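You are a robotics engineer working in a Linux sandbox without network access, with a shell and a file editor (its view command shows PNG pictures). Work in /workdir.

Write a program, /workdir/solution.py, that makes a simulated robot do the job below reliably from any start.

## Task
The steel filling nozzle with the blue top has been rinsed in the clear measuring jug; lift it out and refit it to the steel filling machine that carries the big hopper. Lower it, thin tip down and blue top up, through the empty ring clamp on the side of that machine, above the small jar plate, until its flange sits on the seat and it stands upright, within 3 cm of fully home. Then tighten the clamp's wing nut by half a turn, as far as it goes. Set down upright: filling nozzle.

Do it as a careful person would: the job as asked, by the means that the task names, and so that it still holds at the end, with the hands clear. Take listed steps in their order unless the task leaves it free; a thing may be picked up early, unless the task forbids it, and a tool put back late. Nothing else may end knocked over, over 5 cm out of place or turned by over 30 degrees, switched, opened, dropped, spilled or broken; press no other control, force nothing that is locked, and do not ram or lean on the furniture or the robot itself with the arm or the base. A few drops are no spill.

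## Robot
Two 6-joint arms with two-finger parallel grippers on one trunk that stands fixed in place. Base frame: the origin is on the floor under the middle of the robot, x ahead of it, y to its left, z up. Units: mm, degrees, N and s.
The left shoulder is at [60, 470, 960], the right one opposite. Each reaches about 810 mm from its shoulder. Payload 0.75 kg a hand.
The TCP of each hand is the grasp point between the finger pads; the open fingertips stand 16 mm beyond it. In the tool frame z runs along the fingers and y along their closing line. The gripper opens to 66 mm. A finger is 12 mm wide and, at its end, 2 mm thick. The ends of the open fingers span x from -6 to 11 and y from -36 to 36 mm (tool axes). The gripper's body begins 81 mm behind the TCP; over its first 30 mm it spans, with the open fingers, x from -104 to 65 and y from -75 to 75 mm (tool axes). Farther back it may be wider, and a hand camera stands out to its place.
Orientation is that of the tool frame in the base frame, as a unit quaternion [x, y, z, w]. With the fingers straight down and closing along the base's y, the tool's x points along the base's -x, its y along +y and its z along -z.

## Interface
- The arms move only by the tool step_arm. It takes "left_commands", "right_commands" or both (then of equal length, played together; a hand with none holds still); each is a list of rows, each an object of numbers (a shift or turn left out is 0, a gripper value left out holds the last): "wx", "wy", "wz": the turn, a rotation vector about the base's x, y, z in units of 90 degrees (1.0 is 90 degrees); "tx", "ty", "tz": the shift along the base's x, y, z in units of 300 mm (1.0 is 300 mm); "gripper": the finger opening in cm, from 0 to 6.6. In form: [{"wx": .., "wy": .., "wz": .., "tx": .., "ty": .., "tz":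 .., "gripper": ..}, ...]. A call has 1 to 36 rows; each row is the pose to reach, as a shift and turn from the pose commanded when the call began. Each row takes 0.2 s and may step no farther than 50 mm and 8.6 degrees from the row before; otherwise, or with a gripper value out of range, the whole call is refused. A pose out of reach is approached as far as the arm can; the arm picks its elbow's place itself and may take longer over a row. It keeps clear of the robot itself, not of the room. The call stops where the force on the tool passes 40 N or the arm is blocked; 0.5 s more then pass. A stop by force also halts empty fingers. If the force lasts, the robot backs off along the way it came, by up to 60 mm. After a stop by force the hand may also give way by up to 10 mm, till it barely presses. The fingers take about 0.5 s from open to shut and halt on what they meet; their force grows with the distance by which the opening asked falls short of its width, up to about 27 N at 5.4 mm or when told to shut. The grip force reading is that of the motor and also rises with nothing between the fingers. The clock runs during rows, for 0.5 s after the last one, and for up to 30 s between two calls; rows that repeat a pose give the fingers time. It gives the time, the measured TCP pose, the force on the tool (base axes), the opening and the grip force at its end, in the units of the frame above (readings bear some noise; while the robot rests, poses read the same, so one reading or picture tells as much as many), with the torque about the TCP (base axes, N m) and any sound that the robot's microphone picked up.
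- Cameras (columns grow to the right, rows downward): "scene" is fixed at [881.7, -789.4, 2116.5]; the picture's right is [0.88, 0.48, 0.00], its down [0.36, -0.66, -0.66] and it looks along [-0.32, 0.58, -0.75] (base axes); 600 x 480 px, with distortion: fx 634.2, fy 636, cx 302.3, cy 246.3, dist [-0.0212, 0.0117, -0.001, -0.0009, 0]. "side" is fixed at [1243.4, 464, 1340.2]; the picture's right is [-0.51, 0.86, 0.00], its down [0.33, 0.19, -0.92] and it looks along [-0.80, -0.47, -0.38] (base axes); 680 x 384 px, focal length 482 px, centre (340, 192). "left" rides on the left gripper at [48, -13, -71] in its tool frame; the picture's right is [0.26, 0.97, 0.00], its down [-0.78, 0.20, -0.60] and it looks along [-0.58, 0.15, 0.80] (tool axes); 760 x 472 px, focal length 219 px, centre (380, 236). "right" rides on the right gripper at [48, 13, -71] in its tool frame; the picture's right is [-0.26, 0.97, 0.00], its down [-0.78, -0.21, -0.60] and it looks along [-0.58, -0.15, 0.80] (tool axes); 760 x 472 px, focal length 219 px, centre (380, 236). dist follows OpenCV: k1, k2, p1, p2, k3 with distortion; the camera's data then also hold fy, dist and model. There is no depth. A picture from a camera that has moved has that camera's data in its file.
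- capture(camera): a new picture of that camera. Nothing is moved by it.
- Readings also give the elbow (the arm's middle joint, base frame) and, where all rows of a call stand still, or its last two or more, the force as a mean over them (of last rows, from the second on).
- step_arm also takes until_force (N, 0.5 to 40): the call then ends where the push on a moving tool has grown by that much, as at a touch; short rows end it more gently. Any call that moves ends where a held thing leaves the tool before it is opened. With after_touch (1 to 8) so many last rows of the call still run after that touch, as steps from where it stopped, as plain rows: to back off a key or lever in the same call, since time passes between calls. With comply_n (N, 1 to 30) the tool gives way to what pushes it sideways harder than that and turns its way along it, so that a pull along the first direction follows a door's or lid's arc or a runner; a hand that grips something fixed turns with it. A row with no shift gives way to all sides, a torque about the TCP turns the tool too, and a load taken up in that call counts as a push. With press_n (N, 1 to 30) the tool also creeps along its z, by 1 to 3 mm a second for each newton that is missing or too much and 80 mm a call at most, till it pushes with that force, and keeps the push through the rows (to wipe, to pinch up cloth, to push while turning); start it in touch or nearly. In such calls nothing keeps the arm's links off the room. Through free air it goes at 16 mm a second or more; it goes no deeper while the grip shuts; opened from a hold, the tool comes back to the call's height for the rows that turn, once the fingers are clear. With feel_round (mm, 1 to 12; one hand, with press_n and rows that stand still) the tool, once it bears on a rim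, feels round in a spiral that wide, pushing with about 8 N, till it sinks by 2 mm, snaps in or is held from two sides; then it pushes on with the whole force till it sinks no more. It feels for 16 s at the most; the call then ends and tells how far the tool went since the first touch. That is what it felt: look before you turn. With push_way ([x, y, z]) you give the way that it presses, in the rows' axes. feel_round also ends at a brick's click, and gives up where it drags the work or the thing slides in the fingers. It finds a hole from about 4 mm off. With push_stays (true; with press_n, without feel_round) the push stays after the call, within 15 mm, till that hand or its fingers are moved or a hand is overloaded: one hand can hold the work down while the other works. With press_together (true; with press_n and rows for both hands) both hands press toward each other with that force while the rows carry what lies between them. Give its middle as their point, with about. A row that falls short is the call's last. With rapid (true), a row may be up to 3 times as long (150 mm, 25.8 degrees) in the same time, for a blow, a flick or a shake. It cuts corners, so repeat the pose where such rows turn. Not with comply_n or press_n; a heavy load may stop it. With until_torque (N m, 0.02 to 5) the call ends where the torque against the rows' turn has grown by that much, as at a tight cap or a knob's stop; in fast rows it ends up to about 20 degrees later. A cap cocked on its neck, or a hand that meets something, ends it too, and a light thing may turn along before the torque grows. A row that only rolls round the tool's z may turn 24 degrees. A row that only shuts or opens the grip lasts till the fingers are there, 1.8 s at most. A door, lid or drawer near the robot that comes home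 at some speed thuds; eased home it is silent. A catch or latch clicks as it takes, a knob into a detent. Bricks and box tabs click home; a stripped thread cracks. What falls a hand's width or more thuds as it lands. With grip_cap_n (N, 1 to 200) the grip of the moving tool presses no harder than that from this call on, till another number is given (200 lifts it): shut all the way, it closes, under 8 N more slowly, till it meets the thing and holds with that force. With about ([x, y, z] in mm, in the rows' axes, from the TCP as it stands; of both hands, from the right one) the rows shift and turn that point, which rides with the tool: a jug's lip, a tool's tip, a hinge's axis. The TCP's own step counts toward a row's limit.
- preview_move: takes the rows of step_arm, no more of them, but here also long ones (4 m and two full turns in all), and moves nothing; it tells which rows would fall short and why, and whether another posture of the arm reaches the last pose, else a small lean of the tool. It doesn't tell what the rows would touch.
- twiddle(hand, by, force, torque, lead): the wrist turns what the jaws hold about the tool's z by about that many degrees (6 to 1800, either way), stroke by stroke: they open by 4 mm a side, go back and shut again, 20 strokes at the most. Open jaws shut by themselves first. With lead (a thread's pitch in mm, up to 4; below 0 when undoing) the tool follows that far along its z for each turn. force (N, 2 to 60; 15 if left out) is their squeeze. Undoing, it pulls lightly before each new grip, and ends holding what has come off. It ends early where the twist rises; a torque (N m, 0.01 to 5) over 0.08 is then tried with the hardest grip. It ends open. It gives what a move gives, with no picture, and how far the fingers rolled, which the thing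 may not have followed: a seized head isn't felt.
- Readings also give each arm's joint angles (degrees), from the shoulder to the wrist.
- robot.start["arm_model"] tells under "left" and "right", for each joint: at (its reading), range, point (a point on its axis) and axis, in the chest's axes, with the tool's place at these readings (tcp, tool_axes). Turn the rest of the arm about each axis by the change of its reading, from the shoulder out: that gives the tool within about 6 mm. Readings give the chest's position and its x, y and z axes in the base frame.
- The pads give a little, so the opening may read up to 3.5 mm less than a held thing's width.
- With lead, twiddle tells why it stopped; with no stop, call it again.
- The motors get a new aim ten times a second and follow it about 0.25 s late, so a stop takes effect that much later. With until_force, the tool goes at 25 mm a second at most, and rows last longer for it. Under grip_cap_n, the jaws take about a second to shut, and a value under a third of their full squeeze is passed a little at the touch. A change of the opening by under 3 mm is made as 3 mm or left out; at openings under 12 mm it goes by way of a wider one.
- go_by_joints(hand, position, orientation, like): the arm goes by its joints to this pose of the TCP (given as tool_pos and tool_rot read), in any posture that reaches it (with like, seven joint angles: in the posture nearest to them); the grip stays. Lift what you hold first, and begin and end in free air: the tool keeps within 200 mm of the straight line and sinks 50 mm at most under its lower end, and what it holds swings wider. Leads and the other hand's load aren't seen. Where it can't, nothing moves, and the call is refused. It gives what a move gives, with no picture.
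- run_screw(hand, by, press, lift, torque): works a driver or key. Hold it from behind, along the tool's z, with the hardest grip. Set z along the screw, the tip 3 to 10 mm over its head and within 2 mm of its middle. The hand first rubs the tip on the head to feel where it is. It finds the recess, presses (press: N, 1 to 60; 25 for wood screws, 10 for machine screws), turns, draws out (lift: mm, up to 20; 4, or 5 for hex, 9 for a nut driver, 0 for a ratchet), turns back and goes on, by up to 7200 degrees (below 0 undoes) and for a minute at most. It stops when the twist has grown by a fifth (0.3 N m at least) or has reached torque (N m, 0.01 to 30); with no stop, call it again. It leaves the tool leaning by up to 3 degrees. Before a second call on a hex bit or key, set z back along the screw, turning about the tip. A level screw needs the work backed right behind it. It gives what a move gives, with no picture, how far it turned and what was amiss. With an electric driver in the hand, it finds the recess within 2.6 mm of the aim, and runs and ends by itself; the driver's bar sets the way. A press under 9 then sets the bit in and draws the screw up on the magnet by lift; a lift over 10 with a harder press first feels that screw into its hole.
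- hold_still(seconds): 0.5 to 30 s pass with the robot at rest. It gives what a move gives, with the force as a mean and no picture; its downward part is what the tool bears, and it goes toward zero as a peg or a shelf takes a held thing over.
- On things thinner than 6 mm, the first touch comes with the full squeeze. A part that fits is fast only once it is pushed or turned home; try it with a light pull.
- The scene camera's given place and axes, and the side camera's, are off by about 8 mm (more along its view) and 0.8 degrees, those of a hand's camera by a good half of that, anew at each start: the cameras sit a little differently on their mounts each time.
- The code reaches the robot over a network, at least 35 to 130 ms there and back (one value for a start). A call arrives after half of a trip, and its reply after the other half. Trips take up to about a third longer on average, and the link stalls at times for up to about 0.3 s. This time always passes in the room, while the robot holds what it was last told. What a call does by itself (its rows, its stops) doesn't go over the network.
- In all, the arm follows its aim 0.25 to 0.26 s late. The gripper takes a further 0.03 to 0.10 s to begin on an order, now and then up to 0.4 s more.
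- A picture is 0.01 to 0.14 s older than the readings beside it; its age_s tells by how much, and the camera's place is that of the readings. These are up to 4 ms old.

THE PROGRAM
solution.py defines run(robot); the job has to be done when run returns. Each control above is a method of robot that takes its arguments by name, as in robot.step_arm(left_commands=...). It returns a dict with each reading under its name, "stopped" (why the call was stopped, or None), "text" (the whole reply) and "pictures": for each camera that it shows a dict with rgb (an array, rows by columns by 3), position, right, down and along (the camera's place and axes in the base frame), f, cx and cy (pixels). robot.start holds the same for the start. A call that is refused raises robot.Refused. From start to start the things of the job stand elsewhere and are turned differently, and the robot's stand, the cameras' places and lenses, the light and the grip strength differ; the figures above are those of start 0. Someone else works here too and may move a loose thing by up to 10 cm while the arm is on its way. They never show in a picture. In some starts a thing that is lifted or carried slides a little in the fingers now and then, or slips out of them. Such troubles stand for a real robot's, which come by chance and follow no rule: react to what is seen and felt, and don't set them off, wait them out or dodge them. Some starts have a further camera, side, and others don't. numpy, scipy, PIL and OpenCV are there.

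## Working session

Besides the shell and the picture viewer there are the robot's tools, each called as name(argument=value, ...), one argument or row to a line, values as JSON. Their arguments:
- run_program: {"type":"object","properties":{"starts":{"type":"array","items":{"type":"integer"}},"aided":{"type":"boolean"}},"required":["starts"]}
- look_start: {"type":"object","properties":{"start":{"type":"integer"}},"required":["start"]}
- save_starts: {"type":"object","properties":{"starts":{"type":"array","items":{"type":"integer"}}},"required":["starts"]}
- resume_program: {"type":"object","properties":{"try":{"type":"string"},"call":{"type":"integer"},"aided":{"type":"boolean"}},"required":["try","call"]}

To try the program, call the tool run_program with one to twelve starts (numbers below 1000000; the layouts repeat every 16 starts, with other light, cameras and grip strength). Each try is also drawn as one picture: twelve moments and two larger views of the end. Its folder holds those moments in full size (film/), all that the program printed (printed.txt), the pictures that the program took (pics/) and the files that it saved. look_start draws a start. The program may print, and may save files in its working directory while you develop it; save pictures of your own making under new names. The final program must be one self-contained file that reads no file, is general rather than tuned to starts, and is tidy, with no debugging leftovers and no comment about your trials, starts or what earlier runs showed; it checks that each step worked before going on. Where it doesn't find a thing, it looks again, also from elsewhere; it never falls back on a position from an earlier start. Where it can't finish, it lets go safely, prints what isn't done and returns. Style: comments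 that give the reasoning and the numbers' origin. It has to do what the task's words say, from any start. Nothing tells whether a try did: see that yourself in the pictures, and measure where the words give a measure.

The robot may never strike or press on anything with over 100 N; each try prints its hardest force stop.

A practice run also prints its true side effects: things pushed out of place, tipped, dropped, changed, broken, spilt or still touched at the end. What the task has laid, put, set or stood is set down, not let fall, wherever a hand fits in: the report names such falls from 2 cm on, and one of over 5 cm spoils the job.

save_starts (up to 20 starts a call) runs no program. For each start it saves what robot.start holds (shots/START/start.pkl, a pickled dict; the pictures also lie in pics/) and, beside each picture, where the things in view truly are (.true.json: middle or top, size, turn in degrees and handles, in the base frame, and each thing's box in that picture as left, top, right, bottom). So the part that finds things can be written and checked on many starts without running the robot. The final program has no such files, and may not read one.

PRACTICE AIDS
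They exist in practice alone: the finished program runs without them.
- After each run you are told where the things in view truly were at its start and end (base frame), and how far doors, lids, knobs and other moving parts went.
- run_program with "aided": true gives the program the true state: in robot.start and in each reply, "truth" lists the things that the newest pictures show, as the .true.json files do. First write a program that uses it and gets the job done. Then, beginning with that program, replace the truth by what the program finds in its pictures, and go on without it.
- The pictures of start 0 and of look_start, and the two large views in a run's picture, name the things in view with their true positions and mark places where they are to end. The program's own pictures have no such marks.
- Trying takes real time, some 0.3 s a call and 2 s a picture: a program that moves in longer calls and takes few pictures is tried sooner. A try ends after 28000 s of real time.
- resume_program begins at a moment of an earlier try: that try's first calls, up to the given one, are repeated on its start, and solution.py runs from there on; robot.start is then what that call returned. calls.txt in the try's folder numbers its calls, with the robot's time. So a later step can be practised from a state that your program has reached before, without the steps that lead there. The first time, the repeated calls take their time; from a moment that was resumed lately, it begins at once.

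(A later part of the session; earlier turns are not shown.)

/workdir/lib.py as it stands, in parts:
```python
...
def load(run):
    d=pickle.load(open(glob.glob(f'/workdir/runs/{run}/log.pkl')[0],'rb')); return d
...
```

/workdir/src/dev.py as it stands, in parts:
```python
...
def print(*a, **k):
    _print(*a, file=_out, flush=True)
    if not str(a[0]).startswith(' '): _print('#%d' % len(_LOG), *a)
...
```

```bash
cd /workdir; cut -c1-220 runs/016_start7/dev.txt; ls runs/016_start7
```

```text
  arm left cam [-6.5 -1.1  3.4] 0.83 err [ 1.6 -0.8 -0.8 -2.5 -0.8 -1.6 -0.1 -0.2  0.1]
  arm right cam [ 2.6 -1.  -6.5] 0.86 err [-0.3  1.1  1.1 -0.   1.1  0.3 -0.   0.1  0. ]
      truth [475.0, -47.0, 968.0] tilt 0 [852.0, 1084.0] [('clamp ', 180.0), ('lotion', [475.0, -62.0, 920.0])]
     nozzle [ 423.2  -31.2 1050. ] [-5.8  0.5] 0.72 lean range 4
  #2 swing left [ 19.2  12.5  79.7  82.  -15.4  98.2] [ 659.1  314.1 1225.4] F[-1  2  2] w66.0/0
      truth [475.0, -47.0, 968.0] tilt 0 [852.0, 1084.0] [('clamp ', 180.0), ('nozzle', 0.0)]
  #3 look derr [-1.2  0.8  0.8 -0.1 -1.6 -1.2  0.1  0.   0.1]
     ring [ 755.1  327.8 1023. ] vs guess [  7.  17. -16.] 0.81
  #4 t10 go [ 398.4  -36.3 1214. ] err [ 1.6 -1.3 -4. ] [0.3 0.3 0.2] dq [-0.1  0.6 -0.4  0.3 -0.1 -0.2] ++-+-- F[-5 21 -7] w66.0/0
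      truth [475.0, -47.0, 968.0] tilt 0 [852.0, 1084.0] [('clamp ', 180.0), ('lotion', [475.0, -62.0, 920.0])]
  #5 look derr [ 0.2  0.1  0.1 -0.1 -0.1  0.1  0.1  0.1 -0. ]
     nozzle [ 484.4  -41.2 1083.9] [ 0.2 -0.1] 0.84 lean range 5
  #6 t11 go [ 406.1  -24.6 1213.9] err [-0.8  1.4  1.8] [-0.4  0.3  0.2] dq [ 0.1 -0.2 -0.2  0.5 -0.3 -0.1] --+-++ F[  6 -22   4] w66.0/0
  #7 t15 go [ 425.5  -28.7 1042.9] err [0.  0.6 0.3] [-0.2  0.4 -0.3] dq [-0.1 -0.4  0.3  0.2  0.5  0.1] -++--+ F[ 1 -1  5] w66.0/0
      truth [475.0, -47.0, 968.0] tilt 0 [852.0, 1084.0] [('clamp ', 180.0), ('lotion', [475.0, -62.0, 920.0])]
  #8 look derr [ 0.1  0.   0.  -0.  -0.   0.   0.   0.  -0. ]
     nozzle [ 483.2  -43.  1084.7] [0.3 0. ] 0.84 lean range 5
  #9 t18 go [ 482.9  -43.  1043.7] err [-0.  -1.  -4.1] [ 0.4  0.6 -0.2] dq [ 0.   0.2 -0.1  0.5  0.4 -0.4] -+-++- F[-6  8  3] w66.0/0
  #10 t19 go [ 482.9  -43.  1043.7] err [0.5 0.2 0.1] [ 0.  -0.   0.2] dq [-0.   0.1 -0.3  0.2 -0.2 -0.3] --+--+ F[  6 -11  -6] w66.0/0
      truth [475.0, -47.0, 968.0] tilt 0 [852.0, 1084.0] [('clamp ', 180.0), ('lotion', [475.0, -62.0, 920.0]), ('nozzle', 0.0)]
  #11 look derr [ 0.1  0.1  0.1 -0.1  0.1  0.   0.  -0.  -0. ]
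     nozzle [ 481.   -43.4 1083.7] [-0.  -0.1] 0.78 lean range 5
  #12 fingers (0,) [ 482.2  -43.2 1046.5] F[  7 -15   1] w24.8/34
      truth [475.0, -47.0, 968.0] tilt 0 [852.0, 1084.0] [('clamp ', 180.0), ('lotion', [475.0, -62.0, 920.0]), ('nozzle', 0.0)]
  #13 look derr [-0.  -0.  -0.   0.  -0.1  0.  -0.   0.  -0. ]
     nozzle [ 481.7  -43.8 1084.3] [ 0.1 -0.2] 0.69 lean range 5
  #14 t23 go [ 482.   -40.7 1060.7] err [0.3 0.2 0.3] [-0.4  0.7  0.2] dq [ 0.  -0.1 -0.4  1.1  0.1 -0.5] ---++- F[  0  -2 -13] w24.5/33
      truth [475.0, -46.0, 982.0] tilt 1 [866.0, 1098.0] [('clamp ', 180.0), ('lotion', [475.0, -62.0, 920.0]), ('nozzle', 0.0)]
  #15 look derr [-0.  0.  0.  0. -0. -0. -0. -0.  0.]
     nozzle [ 482.1  -40.9 1098.1] [0.2 0.6] 0.71 lean range 5
  #16 t25 go [ 482.4  -40.9 1080.5] err [ 0.4  0.8 -1.5] [-0.6  0.6  0.2] dq [-0.  -0.   0.   0.6 -0.   0.4] ---++- F[  0  -3 -12] w24.5/33
      truth [474.0, -46.0, 1000.0] tilt 1 [884.0, 1117.0] [('clamp ', 180.0), ('lotion', [475.0, -62.0, 920.0]), ('nozzle', 0.0)]
  #17 look derr [-0.  0.  0. -0. -0. -0.  0.  0.  0.]
     nozzle [ 482.3  -40.5 1116.2] [0.5 0.6] 0.71 lean range 5
  #19 swing left [ 64.2  32.4  63.9  80.7 -53.3 105.6] [ 480.4  -36.4 1123.3] F[ 2 -2 -6] w0.0/26
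  #19 t28 go [ 482.4  -40.9 1105.5] err [-2.   4.5 17.8] [-2.4 -0.8  0.1] dq [ 0.  -1.6  0.2 -0.5 -0.3  1.4] ----+- F[ 2 -2 -6] w0.0/26
stopped ['stopped in row 5 (left hand): the held thing left the tool; the commanded pose is now the ']
  #20 t32 go [ 482.4  -40.9 1105.5] err [-0.1 -0.2  5.8] [-0.8 -0.4 -0.1] dq [ 0.  -0.2 -0.4 -0.3  0.1  0.4] -+-++- F[-5  8  2] w0.0/26
  #21 fingers (0,) [ 482.4  -41.2 1111.1] F[-5  8  1] w0.0/26
The nozzle slipped out of the fingers; looking for it.
  #22 fingers (36,) [ 482.5  -41.  1109.8] F[-6 10  1] w36.0/0
  #23 fingers (66,) [ 482.6  -41.1 1109.7] F[-5 10  0] w66.0/0
  #24 t38 go [ 404.4  -24.5 1109.8] err [0.2 0.8 2.8] [-0.2 -0.1  0.1] dq [-0.  -0.2 -0.1 -0.  -0.1 -0.1] +-+--+ F[  8 -19  -2] w66.0/0
  #25 t40 go [ 404.6  -23.7 1213. ] err [-0.2  1.3  3.3] [-0.5  0.4  0.1] dq [-0.  -0.2 -0.4  0.7 -0.1 -0.4] +--++- F[ 0 -2 -6] w66.0/0
  #26 t41 go [ 403.8  -32.8 1214. ] err [ 0.6 -0.7 -4.3] [0.1 0.5 0.1] dq [-0.   0.2  0.1  0.4 -0.1  0.1] ++-+-- F[-6 21 -6] w66.0/0
      truth [468.0, -64.0, 957.0] tilt 28 [840.0, 1074.0] [('clamp ', 180.0), ('lotion', [476.0, -58.0, 920.0])]
  #27 look derr [ 0.   0.   0.   0.1 -0.  -0.  -0.1  0.   0. ]
     nozzle [ 476.7  -37.  1131.6] [-3.1  0.5] 0.26 lean range 5
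     nozzle [ 457.  -111.2 1057. ] [ -9.3 -25.9] 0.83 lean range 110
nozzle moved [-26.1 -70.5 -92.6] lean 29
  #28 swing left [ 69.2  26.8  58.7 110.9 -47.   43.2] [ 412.9  -76.9 1152.1] F[  7 -23   3] w66.0/0
  #29 t47 go [ 410.4  -67.9 1033.5] err [ 0.5  0.7 -1.7] [0.  0.4 0.1] dq [-0.1  0.   0.1  0.4  0.1 -0.1] -++--+ F[ 1 -2  5] w66.0/0
      truth [468.0, -64.0, 957.0] tilt 28 [840.0, 1074.0] [('clamp ', 180.0), ('lotion', [476.0, -58.0, 920.0])]
  #30 look derr [ 0.  -0.  -0.  -0.   0.   0.   0.1 -0.  -0. ]
     nozzle [ 455.7 -110.7 1060.2] [ -9.5 -25.4] 0.80 lean range 5
  #31 t49 go [ 462.5  -92.5 1024. ] err [-0.6 -0.1 -2.8] [0.2 0.2 0. ] dq [ 0.1  0.1  0.1  0.2 -0.1 -0. ] -+-++- F[-4  7  3] w66.0/0
  #32 t50 go [ 462.5  -92.5 1024.1] err [ 0.2 -0.1  1.4] [ 0.1 -0.  -0. ] dq [-0.  -0.  -0.2  0.3  0.  -0.5] ----+- F[ 3 -7 -5] w66.0/0
      truth [468.0, -64.0, 957.0] tilt 28 [840.0, 1074.0] [('clamp ', 180.0), ('lotion', [476.0, -58.0, 920.0])]
  #33 look derr [ 0.  -0.1 -0.1  0.   0.1 -0.   0.1  0.   0. ]
     nozzle [ 455.4 -110.8 1060.7] [ -9.5 -25.4] 0.80 lean range 5
  #34 fingers (0,) [ 463.   -92.8 1027.5] F[ 2 -2 -1] w24.5/33
      truth [468.0, -64.0, 957.0] tilt 28 [840.0, 1074.0] [('clamp ', 180.0), ('lotion', [476.0, -58.0, 920.0])]
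  #35 look derr [ 0. -0. -0. -0.  0. -0.  0. -0.  0.]
     nozzle [ 455.  -110.9 1062. ] [ -9.5 -25.1] 0.70 lean range 5
  #36 t54 go [ 460.7  -93.5 1036.9] err [ 1.1 -0.2  0.1] [-0.8  0.8  0.1] dq [-0.1  0.1 -0.4  1.1  0.2 -0. ] ---++- F[  3  -2 -13] w24.5/33
  #37 t58 go [ 482.5  -40.7 1054.4] err [ 0.6 -0.2  1.2] [-0.2  0.3 -0.2] dq [-0.1 -0.1 -0.2  0.4  0.4 -0.2] --+-++ F[ 12 -19  -8] w24.5/33
      truth [475.0, -46.0, 976.0] tilt 0 [860.0, 1092.0] [('clamp ', 180.0), ('lotion', [476.0, -58.0, 920.0]), ('nozzle', 0.0)]
  #38 look derr [-0.   0.   0.  -0.   0.1  0.   0.1 -0.  -0. ]
     nozzle [ 482.1  -41.1 1093. ] [-0.   0.4] 0.68 lean range 5
  #39 t60 go [ 482.5  -40.8 1041.4] err [-0.6 -0.9  8.1] [-0.7 -0.5 -0.3] dq [-0.  -0.5 -0.2 -0.6  0.2  0.4] -++--+ F[ 3 -3  7] w24.5/33
      truth [474.0, -47.0, 971.0] tilt 0 [855.0, 1088.0] [('clamp ', 180.0), ('lotion', [476.0, -58.0, 920.0]), ('nozzle', 0.0)]
  #40 look derr [-0.1  0.   0.   0.   0.  -0.1  0.   0.   0. ]
     nozzle [ 481.7  -41.2 1087.8] [0.1 0.2] 0.67 lean range 5
  #41 t61 go [ 480.2  -42.  1041.3] err [1.3 0.9 8. ] [-0.5 -0.6  0.1] dq [-0.2 -0.5 -0.3 -0.2  0.  -0. ] +++--+ F[2 0 7] w24.5/32
      truth [473.0, -47.0, 971.0] tilt 0 [855.0, 1087.0] [('clamp ', 180.0), ('lotion', [476.0, -58.0, 920.0]), ('nozzle', 0.0)]
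  #42 look derr [ 0.  -0.  -0.  -0.   0.  -0.1 -0.  -0.   0. ]
     nozzle [ 480.3  -41.7 1088.3] [-0.2  0.2] 0.68 lean range 5
  #43 t63 go [ 482.4  -40.7 1041.3] err [-0.6 -0.6  7.9] [-0.5 -0.6 -0.2] dq [ 0.  -0.5 -0.2 -0.3  0.1 -0. ] -++-++ F[ 1 -2  7] w24.5/34
      truth [474.0, -47.0, 971.0] tilt 0 [855.0, 1087.0] [('clamp ', 180.0), ('lotion', [476.0, -58.0, 920.0]), ('nozzle', 0.0)]
  #44 look derr [-0.  0.  0.  0.  0. -0.  0. -0.  0.]
     nozzle [ 481.   -41.4 1087.8] [-0.2  0.1] 0.68 lean range 5
  #45 t65 go [ 480.7  -41.9 1041.3] err [0.9 0.9 7.7] [-0.4 -0.6  0.1] dq [-0.1 -0.5 -0.2 -0.1 -0.1 -0.2] -++--+ F[1 1 6] w24.5/33
      truth [473.0, -47.0, 971.0] tilt 0 [855.0, 1087.0] [('clamp ', 180.0), ('lotion', [476.0, -58.0, 920.0]), ('nozzle', 0.0)]
  #46 look derr [-0.  0.  0.  0.  0.  0.  0. -0. -0.]
     nozzle [ 480.5  -41.4 1087.2] [-0.3  0.2] 0.70 lean range 5
  #47 fingers (36,) [ 481.4  -41.5 1045.4] F[ 2 -1  4] w35.6/0
stand_up from #35 lean 0.3
  #48 fingers (66,) [ 481.8  -40.6 1044.3] F[-3  5  2] w65.7/1
  #49 t70 go [ 413.5   -0.  1053.7] err [-0.1  0.8  1. ] [-0.3  0.4  0.2] dq [ 0.  -0.2 -0.   0.7  0.1 -0.2] +-++-+ F[  9 -15  -3] w65.7/0
  #50 t72 go [ 413.5    0.8 1213. ] err [-0.3  1.1  2.5] [-0.   0.1  0. ] dq [-0.  -0.2 -0.2  0.7 -0.1 -0.7] +--+-- F[ 2 -2 -7] w65.7/0
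  #51 t74 go [ 401.1  -33.2 1214. ] err [ 0.3 -0.4 -4.4] [-0.1  0.6  0. ] dq [-0.   0.1  0.2  0.5 -0.1  0.3] ++---- F[-4 21 -7] w65.7/0
      truth [466.0, -29.0, 957.0] tilt 31 [840.0, 1074.0] [('clamp ', 180.0), ('lotion', [477.0, -58.0, 920.0])]
  #52 look derr [ 0. -0. -0.  0. -0. -0. -0. -0.  0.]
     nozzle [ 467.7  -33.4 1068. ] [-3.1  2.3] 0.33 lean range 5
     nozzle [ 426.2   13.1 1058.1] [-23.3  17.9] 0.83 lean range 110
nozzle moved [-54.3  54.5 -29. ] lean 31
  #53 swing left [  25.5   36.4   50.8  -89.5  -85.  -117. ] [ 464.9   54.3 1177.2] F[-4  1  2] w65.7/0
  #54 t84 go [ 463.9   56.5 1022.2] err [ 0.3  0.1 -4.8] [ 0.8  0.1 -0.2] dq [-0.   0.4 -0.3 -0.7  0.   0.3] -+++-- F[ 0 -1  4] w65.7/0
  #55 t85 go [ 463.9   56.5 1022.2] err [ 0.1  0.9 -2. ] [ 0.5  0.2 -0.1] dq [-0.1  0.   0.1 -0.4  0.   0.3] --++-- F[ 19 -10  -4] w65.7/0
      truth [466.0, -29.0, 957.0] tilt 31 [840.0, 1074.0] [('clamp ', 180.0), ('lotion', [477.0, -58.0, 920.0]), ('nozzle', 0.0)]
  #56 look derr [ 0.1  0.   0.  -0.  -0.1  0.1  0.   0.  -0. ]
     nozzle [ 427.6   13.3 1054.9] [-23.2  18.2] 0.86 lean range 5
  #57 t87 go [ 444.2    0.3 1019.7] err [ 0.3  0.8 -0.1] [ 0.6 -0.5 -0. ] dq [-0.1 -0.2 -0.1 -0.8  0.2  0.2] ++-+++ F[-16  12   2] w65.7/0
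      truth [466.0, -29.0, 957.0] tilt 31 [840.0, 1074.0] [('clamp ', 180.0), ('lotion', [477.0, -58.0, 920.0]), ('nozzle', 0.0)]
  #58 look derr [ 0.   0.1  0.1 -0.  -0.   0.1  0.   0.  -0. ]
     nozzle [ 427.7   12.7 1054.2] [-23.1  18. ] 0.66 lean range 5
  #59 fingers (0,) [ 445.4    0.2 1018.8] F[-8  5  2] w25.1/34
      truth [466.0, -29.0, 957.0] tilt 31 [840.0, 1074.0] [('clamp ', 180.0), ('lotion', [477.0, -58.0, 920.0]), ('nozzle', 0.0)]
  #60 look derr [ 0.   0.   0.  -0.1 -0.   0.  -0.  -0.  -0. ]
     nozzle [ 427.2   13.  1053.6] [-23.   17.9] 0.63 lean range 5
     nozzle [ 427.2   13.  1053.6] [-23.   17.9] 0.63 lean range 35
  #61 t91 go [ 444.6    1.4 1026.6] err [-0.2 -0.7  0.4] [ 0.9 -0.8 -0.4] dq [ 0.1 -0.  -0.8 -1.3  0.1  0.6] +---++ F[  4  -1 -12] w25.1/33
Not finished: a pose is out of the arm's reach
calls 61 real 204 s
calls.txt
dev.txt
film
film.png
fit_003.jpg
fit_005.jpg
fit_008.jpg
fit_011.jpg
fit_013.jpg
fit_015.jpg
fit_017.jpg
fit_027.jpg
fit_030.jpg
fit_033.jpg
fit_035.jpg
fit_038.jpg
fit_040.jpg
fit_042.jpg
fit_044.jpg
fit_046.jpg
fit_052.jpg
fit_056.jpg
fit_058.jpg
fit_060.jpg
log.pkl
pics
printed.txt
solution.py
```

View /workdir/runs/016_start7/film.png

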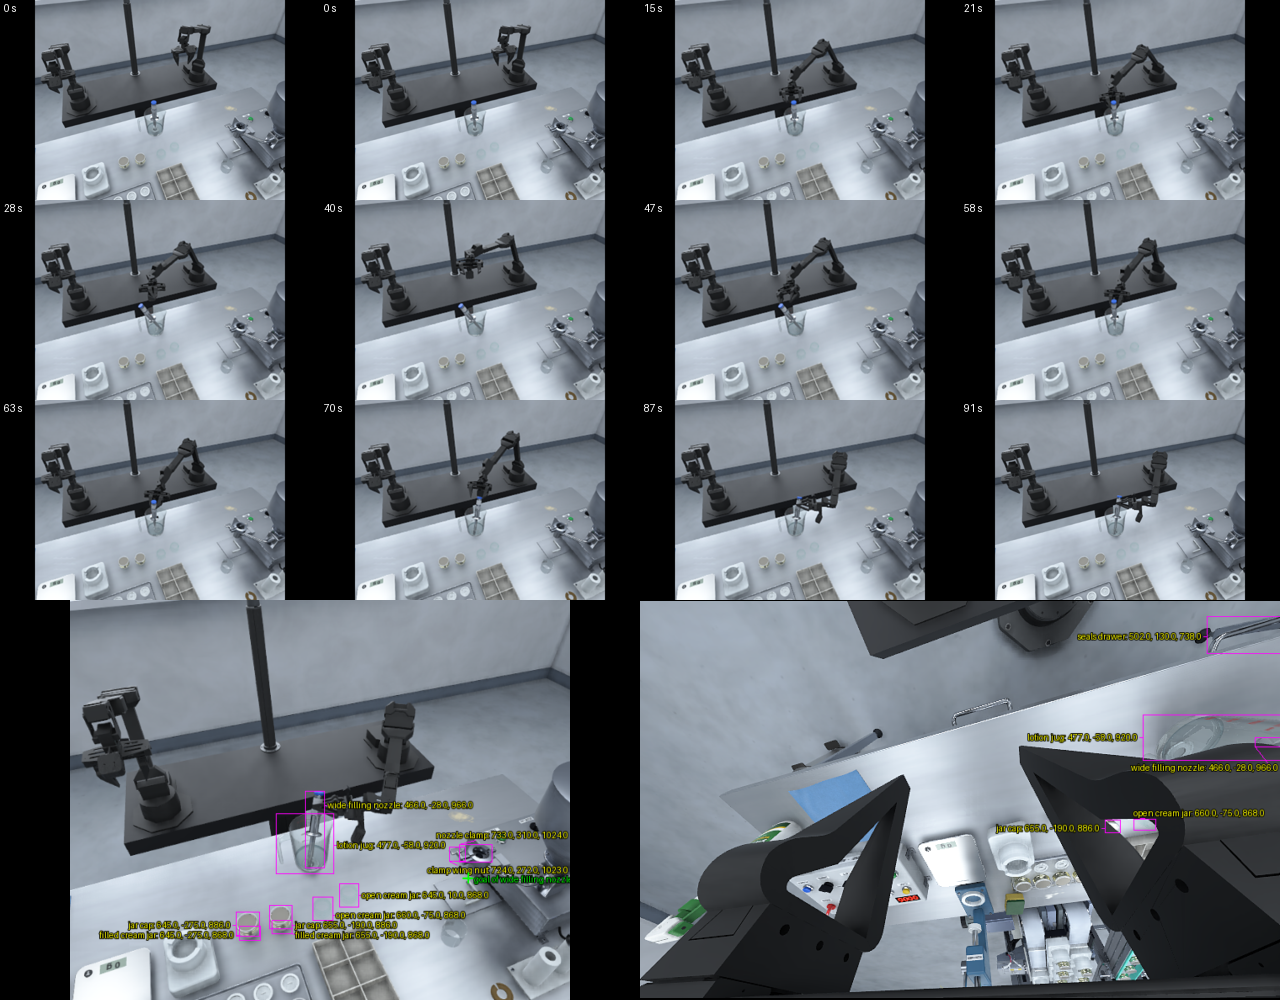

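```bash
cd /workdir; python3 -c "
import cv2, numpy as np
ims=[cv2.imread('runs/016_start7/fit_%03d.jpg'%c) for c in (8,27,46,52)]
print(ims[0].shape)
out=[cv2.resize(i[200:944,400:1144],None,fx=.9,fy=.9) for i in ims]
cv2.imwrite('v/a.png',np.vstack([np.hstack(out[:2]),np.hstack(out[2:])]))
"; python3 - <<'E'
import pickle
d=pickle.load(open('/workdir/runs/016_start7/log.pkl','rb'))
names=set()
for n,kw,r in d['log']:
    for t in r.get('truth') or []:
        names.add(t['name'])
        if 'gask' in t['name']: print(t)
print(names)
E
```

```text
(944, 1520, 3)
{'nozzle holder', 'inner plug', 'jar cap', 'rear clamp half', 'fill button', 'hopper lid', 'filled cream jar', 'wide filling nozzle', 'jar puck', 'purge cup', 'seals drawer', 'lotion jug', 'dose dial', 'packing drawer', 'packing tray', 'open cream jar', 'clamp wing nut', 'fine filling nozzle', 'nozzle clamp'}
```

View /workdir/v/a.png

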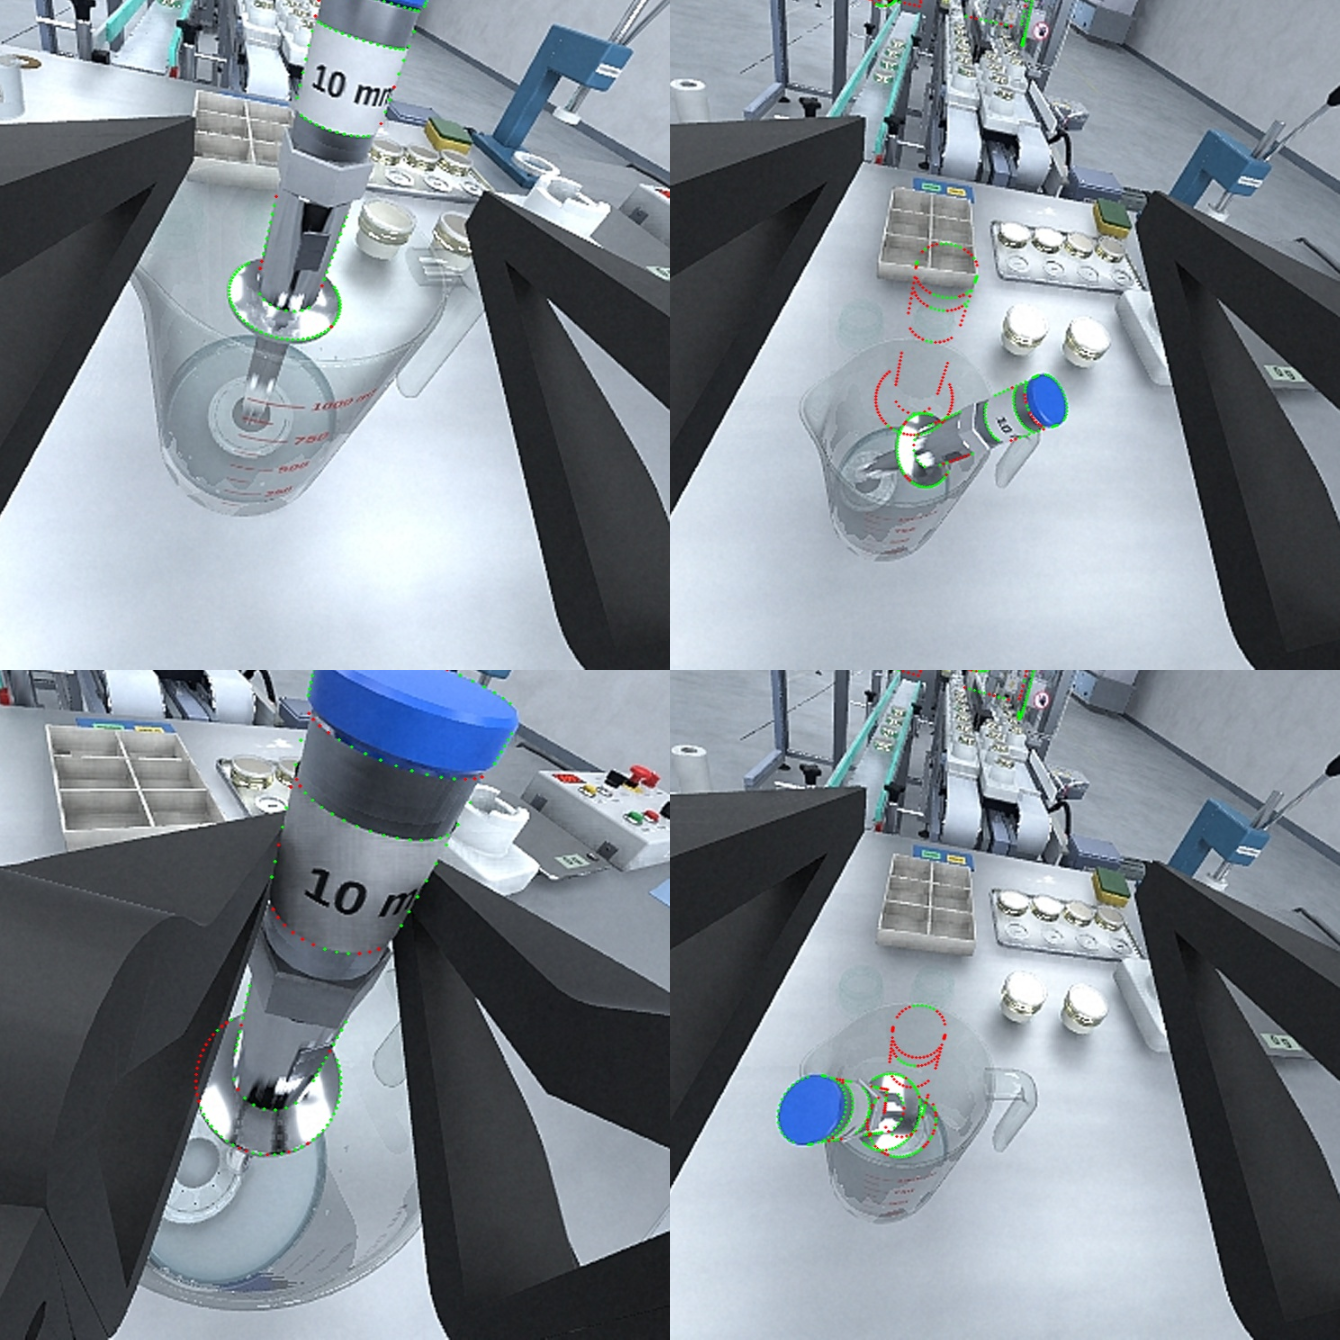

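```bash
cd /workdir; grep -v "look derr" runs/016_start4/dev.txt | sed -n '14,125p' | sed 's/\[(.clamp.*//; s/dq \[[^]]*\]//' | cut -c1-170
```

```text
     nozzle [ 383.6 -197.2 1083.9] [1.1 0.1] 0.76 lean range 5
  #9 t17 go [ 382.9 -197.3 1042.9] err [ 0.4  0.  -1.3] [0.  0.4 0.1]  -+--++ F[ -8 -10   1] w65.9/0
      truth [375.0, -198.0, 968.0] tilt 0 [852.0, 1084.0] 
     nozzle [ 382.  -198.2 1084.3] [ 0.2 -0. ] 0.74 lean range 5
  #11 fingers (0,) [ 384.3 -196.9 1041.5] F[-4 -7  1] w23.1/25
      truth [375.0, -197.0, 968.0] tilt 1 [852.0, 1084.0] 
     nozzle [ 382.4 -195.8 1084.4] [0.4 0.7] 0.70 lean range 5
  #13 t21 go [ 380.7 -198.1 1053.4] err [ 0.5 -3.3  3. ] [ 0.2  0.1 -0.3]  +-++-- F[ 2  4 -9] w23.1/25
      truth [373.0, -199.0, 968.0] tilt 1 [852.0, 1084.0] 
     nozzle [ 378.8 -200.7 1084.4] [-0.3 -0.2] 0.59 lean range 5
     nozzle [ 378.8 -200.7 1084.4] [-0.3 -0.2] 0.59 lean range 35
slid [-14.8   0.1   0. ] 0.4 deg tip [ 380.  -199.9  852.4]
  #15 t23 go [ 380.5 -198.2 1050.2] err [-0.1 -2.5  6.2] [ 0.3 -0.5 -0.2]  ++++-+ F[-3 -9  7] w23.1/25
      truth [372.0, -199.0, 968.0] tilt 1 [852.0, 1084.0] 
     nozzle [ 378.1 -200.1 1084.4] [-0.4 -0.3] 0.62 lean range 5
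     nozzle [ 378.1 -200.1 1084.4] [-0.4 -0.3] 0.62 lean range 35
  #17 t25 go [ 380.4 -198.2 1050.2] err [-0.5 -2.   6.2] [ 0.2 -0.5 -0.1]  ++++-+ F[-2 -9  6] w23.1/24
      truth [372.0, -199.0, 968.0] tilt 1 [852.0, 1084.0] 
     nozzle [ 377.5 -199.6 1084.8] [-0.5 -0.3] 0.62 lean range 5
     nozzle [ 377.5 -199.6 1084.8] [-0.5 -0.3] 0.62 lean range 35
  #19 t27 go [ 380.4 -198.2 1050.2] err [-0.7 -1.6  6.6] [ 0.3 -0.7 -0.1]  ++++-+ F[-3 -8  7] w23.3/25
      truth [372.0, -198.0, 968.0] tilt 1 [852.0, 1084.0] 
     nozzle [ 377.3 -199.1 1084.8] [-0.6 -0.2] 0.61 lean range 5
     nozzle [ 377.3 -199.1 1084.8] [-0.6 -0.2] 0.61 lean range 35
  #21 t29 go [ 380.4 -198.2 1050.2] err [-0.6 -1.5  6.5] [ 0.3 -0.6  0. ]  ++++-+ F[-2 -8  7] w23.1/25
      truth [372.0, -198.0, 968.0] tilt 1 [852.0, 1084.0] 
     nozzle [ 377.4 -199.  1084.7] [-0.6 -0.2] 0.59 lean range 5
     nozzle [ 377.4 -199.  1084.7] [-0.6 -0.2] 0.59 lean range 35
  #23 fingers (36,) [ 379.9 -199.7 1053.7] F[-2 -6  2] w36.1/0
stand_up from #14 lean 0.6
      truth [393.0, -197.0, 957.0] tilt 28 [842.0, 1073.0] 
     nozzle [ 379.5 -197.7 1041. ] [-0.6  0.7] 0.15 lean range 5
     nozzle [ 455.7 -191.1 1059.7] [27.4  3.4] 0.77 lean range 35
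nozzle moved [ 78.3   7.8 -25.1] lean 29
  #25 fingers (66,) [ 379.6 -199.1 1052.7] F[-2 -8  2] w65.9/0
  #26 t35 go [ 299.6 -200.3 1052.6] err [-0.4 -0.5 -0.3] [0.6 0.3 0.1]  +-++-- F[ 4 13 -4] w65.9/0
  #27 t38 go [ 299.2 -200.8 1212.7] err [ 0.2  0.6 -1.4] [-0.1  0.2  0.2]  +--++- F[-2  1 -7] w65.9/0
  #28 t39 go [ 356.1 -193.6 1213.7] err [-1.5 -0.5  0.3] [0.3 0.2 0. ]  -+--+- F[-6 -9 -6] w65.9/0
      truth [393.0, -197.0, 957.0] tilt 28 [842.0, 1073.0] 
     nozzle [ 457.1 -192.1 1056.3] [27.9  3.4] 0.80 lean range 5
  #30 swing right [  2.4   5.4  95.9 -92.9 -87.8 -72.1] [ 438.3 -253.3 1176.7] F[-14   1  -5] w65.9/0
  #31 t48 go [ 438.  -254.3 1024.1] err [-0.  -1.4 -2.2] [-0.3 -0.2  0.1]  -++++- F[ 2 -1  4] w65.9/0
      truth [393.0, -197.0, 957.0] tilt 28 [842.0, 1073.0] 
     nozzle [ 456.6 -184.5 1054.4] [29.5  5.6] 0.40 lean range 5
     nozzle [ 451.2 -188.6 1059.2] [26.6  3.8] 0.67 lean range 35
  #33 t50 go [ 432.1 -191.4 1023. ] err [ 1.4 -1.  -0.9] [-0.3 -0.1  0.1]  ++-++- F[-13  -6   1] w65.9/0
  #34 t51 go [ 432.1 -191.4 1023. ] err [ 1.  -0.9  1. ] [-0.1 -0.6 -0. ]  +-+++- F[14  2 -6] w65.9/0
  #35 t53 go [ 432.1 -191.4 1023. ] err [-0.6 -0.3 -1.8] [0.1 0.3 0.2]  ++++-+ F[ 6 -2  3] w65.9/0
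  #36 t54 go [ 432.1 -191.4 1023. ] err [-0.1  0.1 -0.3] [0.  0.1 0.1]  +--+++ F[ 3 -1 -8] w65.9/0
      truth [394.0, -191.0, 957.0] tilt 28 [842.0, 1073.0] 
     nozzle [ 452.6 -185.  1059.8] [26.9  2.6] 0.66 lean range 5
  #38 fingers (0,) [ 432.8 -191.3 1023. ] F[-1 -1 -3] w25.4/25
      truth [394.0, -191.0, 957.0] tilt 28 [842.0, 1073.0] 
     nozzle [ 451.8 -185.5 1060.2] [26.6  2.7] 0.64 lean range 5
     nozzle [ 451.2 -179.5 1057.4] [26.8  5.4] 0.42 lean range 35
  #40 t58 go [ 433.  -190.4 1034.3] err [-0.2 -0.3  1.3] [-0.7 -1.3  0.4]  +---++ F[ -1  -2 -14] w25.4/25
  #41 t62 go [ 377.6 -200.9 1049.3] err [-0.1  0.1  2.6] [-0.4 -0.3  0.3]  +-++-- F[14  4 -6] w23.7/25
      truth [371.0, -200.0, 968.0] tilt 2 [851.0, 1085.0] 
     nozzle [ 378.5 -200.8 1084.8] [ 1.6 -0.7] 0.64 lean range 5
     nozzle [ 378.5 -200.8 1084.8] [ 1.6 -0.7] 0.64 lean range 35
slid [-9.7  1.5 -4.2] 2.3 deg tip [ 372.2 -198.2  852.9]
  #43 t64 go [ 377.5 -197.1 1046. ] err [-0.3  0.7  6.8] [ 0.6  0.9 -0. ]  +++++- F[ 1 -2  7] w23.7/25
      truth [371.0, -197.0, 968.0] tilt 1 [851.0, 1085.0] 
     nozzle [ 377.8 -196.6 1084.5] [0.9 0.4] 0.64 lean range 5
     nozzle [ 377.8 -196.6 1084.5] [0.9 0.4] 0.64 lean range 35
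  #45 t66 go [ 377.5 -197.  1046. ] err [-0.6  0.3  6.6] [0.5 0.1 0.3]  -+++-- F[0 1 7] w23.7/25
      truth [372.0, -197.0, 968.0] tilt 0 [852.0, 1084.0] 
     nozzle [ 377.4 -197.3 1084.5] [0.1 0.2] 0.66 lean range 5
  #47 t68 go [ 377.5 -196.9 1046. ] err [ 0.  -0.5  6.3] [0.  0.  0.1]  -+++-- F[-2 -1  9] w23.7/25
      truth [372.0, -197.0, 968.0] tilt 0 [852.0, 1084.0] 
     nozzle [ 377.6 -197.8 1085.1] [-0.1  0.1] 0.65 lean range 5
     nozzle [ 377.6 -197.8 1085.1] [-0.1  0.1] 0.65 lean range 35
  #49 t70 go [ 377.5 -197.  1045.9] err [ 0.6 -1.2  6.9] [ 0.3 -0.1 -0.1]  -+++-- F[ 1 -1  9] w23.7/26
      truth [372.0, -198.0, 968.0] tilt 0 [852.0, 1084.0] 
     nozzle [ 377.4 -198.  1084.7] [-0.1 -0.1] 0.66 lean range 5
  #51 fingers (36,) [ 377.8 -197.9 1048.5] F[2 0 5] w35.7/0
stand_up from #39 lean 0.1
  #52 fingers (66,) [ 377.3 -197.9 1048.3] F[0 0 5] w65.7/0
  #53 t75 go [ 377.5 -277.9 1048. ] err [-0.9  1.2  1.4] [-0.1 -0.1 -0.1]  --+--+ F[11  2 -4] w65.7/0
  #54 t77 go [ 376.6 -276.7 1212.7] err [-0.4 -0.7  0.3] [-0.3 -0.2 -0.1]  ---+-+ F[-1  0 -8] w65.7/0
  #55 swing right [ 81.8 -17.  116.7  88.2 -80.   99.8] [ 299.2 -196.  1206. ] F[ 1 10  2] w65.7/0
      truth [372.0, -197.0, 968.0] tilt 0 [852.0, 1084.0] 
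     nozzle [ 382.  -196.6 1081.8] [1.3 0. ] 0.74 lean range 5
  #57 t83 go [ 302.1 -199.4 1211.8] err [ 0.7  0.4 -3. ] [-0.3  0.4 -0.3]  --+-++ F[-1 10  1] w65.7/0
  #58 t87 go [ 321.2 -198.7 1040.8] err [-0.  -0.8  0.7] [ 0.2 -0.  -0.2]  -++--+ F[0 2 6] w65.7/0
      truth [372.0, -197.0, 968.0] tilt 0 [852.0, 1084.0] 
     nozzle [ 379.  -196.1 1084.8] [0.3 0.1] 0.74 lean range 5
  #60 t89 go [ 378.8 -196.2 1043.8] err [-0.   0.5 -0.7] [-0.1  0.  -0.1]  -+--++ F[ -7 -10   0] w65.7/0
      truth [372.0, -197.0, 968.0] tilt 0 [852.0, 1084.0] 
     nozzle [ 379.  -197.3 1084.6] [0.3 0.1] 0.75 lean range 5
  #62 fingers (0,) [ 380.6 -195.6 1042.3] F[-4 -8  2] w23.1/25
      truth [372.0, -195.0, 968.0] tilt 0 [852.0, 1084.0] 
     nozzle [ 379.6 -195.  1085.1] [0.4 0.5] 0.71 lean range 5
  #64 t94 go [ 378.9 -196.7 1055.4] err [0.7 0.3 2.9] [ 0.7  0.1 -0.3]  +--++- F[ 0 -2 -6] w23.1/25
      truth [371.0, -194.0, 968.0] tilt 1 [852.0, 1084.0] 
     nozzle [ 378.3 -195.9 1085.1] [ 0.1 -0.5] 0.63 lean range 5
     nozzle [ 378.3 -195.9 1085.1] [ 0.1 -0.5] 0.63 lean range 35
slid [-16.1  -0.1  -0.4] 0.3 deg tip [ 378.1 -193.8  853.1]
  #66 t96 go [ 380.4 -193.8 1053.5] err [-1.1 -1.4  5. ] [ 0.2 -0.4 -0.1]  +++--+ F[-3 -8  5] w23.1/25
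      truth [371.0, -193.0, 968.0] tilt 1 [852.0, 1084.0] 
     nozzle [ 377.9 -194.8 1085.9] [-0.1 -0.4] 0.64 lean range 5
     nozzle [ 377.9 -194.8 1085.9] [-0.1 -0.4] 0.64 lean range 35
  #68 t98 go [ 379.3 -196.8 1053.5] err [-0.3  1.5  5.7] [ 0.6 -0.3  0.1]  +++--+ F[2 2 7] w23.1/25
      truth [371.0, -193.0, 968.0] tilt 1 [852.0, 1084.0] 
     nozzle [ 377.5 -194.7 1085.7] [-0.1 -0.6] 0.64 lean range 5
     nozzle [ 377.5 -194.7 1085.7] [-0.1 -0.6] 0.64 lean range 35
  #70 t100 go [ 380.2 -192.4 1053.5] err [-1.5 -1.8  5.6] [ 0.2 -0.4 -0.1]  +++--+ F[ -3 -11   5] w23.1/24
      truth [371.0, -193.0, 968.0] tilt 0 [852.0, 1084.0] 
     nozzle [ 377.8 -193.6 1085.7] [-0.1 -0.2] 0.63 lean range 5
     nozzle [ 377.8 -193.6 1085.7] [-0.1 -0.2] 0.63 lean range 35
  #72 t102 go [ 380.3 -192.7 1053.6] err [-1.6 -1.2  5.6] [ 0.2 -0.4 -0.1]  +++--+ F[-2 -8  6] w23.1/25
      truth [371.0, -193.0, 968.0] tilt 0 [852.0, 1084.0] 
```

```bash
cd /workdir; python3 - <<'E'
import pickle,glob
for f in sorted(glob.glob('runs/016_*/log.pkl')):
    d=pickle.load(open(f,'rb'))
    for i,(n,kw,r) in enumerate(d['log']):
        if r.get('stopped') or 'force on the tool' in r.get('text',''): print(f,i+1,n,r.get('stopped'), '|', r['text'][:300].replace('\n',' / '))
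E
grep -v "look derr" runs/016_start14/dev.txt | sed -n '/#44/,$p' | sed 's/\[(.clamp.*//;' | cut -c1-190;grep -v "look derr" runs/016_start15/dev.txt | sed -n '/#46/,$p' | sed 's/\[(.clamp.*//;' | cut -c1-190; cat runs/016_start14/calls.txt | tail -20 | cut -c1-200
```

```text
runs/016_start0/log.pkl 56 step_arm stopped in row 1 (left hand): the force on the tool passed its limit at 57 N (the readings are from after the stop); the commanded pose is now the measured one | clock: 87.6 / left_tool_pos: [704.2, 263.5, 1007.2] / left_tool_rot: [0.559, 0.522, 0.464, 0.445] / left_wrist_force: [-21.5, 3.1, -0.5] / left_mean force: [-28.97, 11.56, 1.97] / left_ft_torque: [-0.37, -0.47, 0.09] / left_gripper_width: 41.8 / left_finger_force: 0.1 / left_joint angles: [24.5, 35.1, 0.0, 80.5, 59
runs/016_start14/log.pkl 55 step_arm stopped in row 1 (right hand): the force on the tool passed its limit at 57 N (the readings are from after the stop); the commanded pose is now the measured one | clock: 84.7 / left_tool_pos: [300.3, 469.6, 1158.1] / left_tool_rot: [0.002, 1.0, 0.0, -0.003] / left_wrist_force: [0.2, 0.4, -0.4] / left_mean force: [0.02, -0.1, 0.45] / left_ft_torque: [0.01, 0.03, 0.0] / left_gripper_width: 66.0 / left_finger_force: 0.1 / left_joint angles: [0.1, -19.3, 0.0, 90.9, 0.0, 108.9, -
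runs/016_start15/log.pkl 55 step_arm stopped in row 11 (right hand): the force on the tool passed its limit at 40 N (the readings are from after the stop); the commanded pose is now the measured one | clock: 76.4 / left_tool_pos: [300.5, 469.5, 1158.5] / left_tool_rot: [0.0, 1.0, 0.0, -0.002] / left_wrist_force: [0.3, 0.5, -0.4] / left_ft_torque: [0.01, -0.02, -0.03] / left_gripper_width: 66.0 / left_finger_force: 0.1 / left_joint angles: [0.2, -19.3, 0.0, 90.8, 0.0, 108.8, 0.1] / left_elbow: [17.0, 470.0, 1263.
runs/016_start7/log.pkl 18 step_arm stopped in row 5 (left hand): the held thing left the tool; the commanded pose is now the measured one | clock: 27.5 / left_tool_pos: [485.5, -40.3, 1103.9] / left_tool_rot: [0.719, -0.044, 0.684, 0.116] / left_wrist_force: [0.2, 1.3, -0.2] / left_ft_torque: [0.0, 0.1, 0.0] / left_gripper_width: 0.0 / left_finger_force: 26.0 / left_joint angles: [63.6, 36.0, 0.0, 64.9, 83.8, -50.8, 108.4] / left_elbow: [160.0, 268.9, 
stroke from #44 (180, np.True_)
  #58 t89 go [ 523.1 -532.8 1099. ] err [-1.3  0.1 -2.1] [ 0.1  0.5 -0.1] dq [ 0.1 -0.2  0.2 -0.2  0.5  0.2] --+-++ F[12 -3 -5] w14.0/0
      truth [651.0, -481.0, 1044.0] tilt 0 [928.0, 1160.0] 
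     nozzle [ 649.4 -484.1 1161.8] [1.2 0.1] 0.79 lean range 5
Done.
calls 59 real 157 s
stroke from #46 (180, np.True_)
  #63 t93 go [ 520.9 -528.9 1097.5] err [ 0.3  1.4 -0.5] [ 0.   0.3 -0.2] dq [ 0.4 -0.  -0.   0.9  0.6 -0.7] --+-++ F[15 -2 -3] w44.2/0
      truth [650.0, -480.0, 1044.0] tilt 0 [928.0, 1160.0] 
     nozzle [ 646.8 -481.9 1159.8] [0.8 0.2] 0.77 lean range 5
Done.
calls 64 real 158 s
40 56.2 s capture
41 58.3 s step_arm
42 59.9 s step_arm
43 61.7 s step_arm
44 61.7 s capture
45 63.8 s go_by_joints
46 65.3 s step_arm
47 67.5 s step_arm
48 69.0 s step_arm
49 70.3 s step_arm
50 72.3 s step_arm
51 75.5 s step_arm
52 79.1 s step_arm
53 82.3 s step_arm
54 83.9 s step_arm
55 84.7 s step_arm
56 85.5 s go_by_joints
57 87.1 s step_arm
58 88.9 s step_arm
59 89.0 s capture
```

```bash
cd /workdir; python3 -c "
import cv2, numpy as np
ims=[cv2.imread('runs/016_start7/fit_%03d.jpg'%c) for c in (52,56,58,11)]
out=[cv2.resize(ims[0][560:900,480:820],(670,670),interpolation=cv2.INTER_CUBIC)]+[cv2.resize(i[0:944,300:1244],(670,670),interpolation=cv2.INTER_AREA) for i in ims[1:]]
cv2.imwrite('v/a.png',np.vstack([np.hstack(out[:2]),np.hstack(out[2:])]))
"
```

```text
(no output)
```

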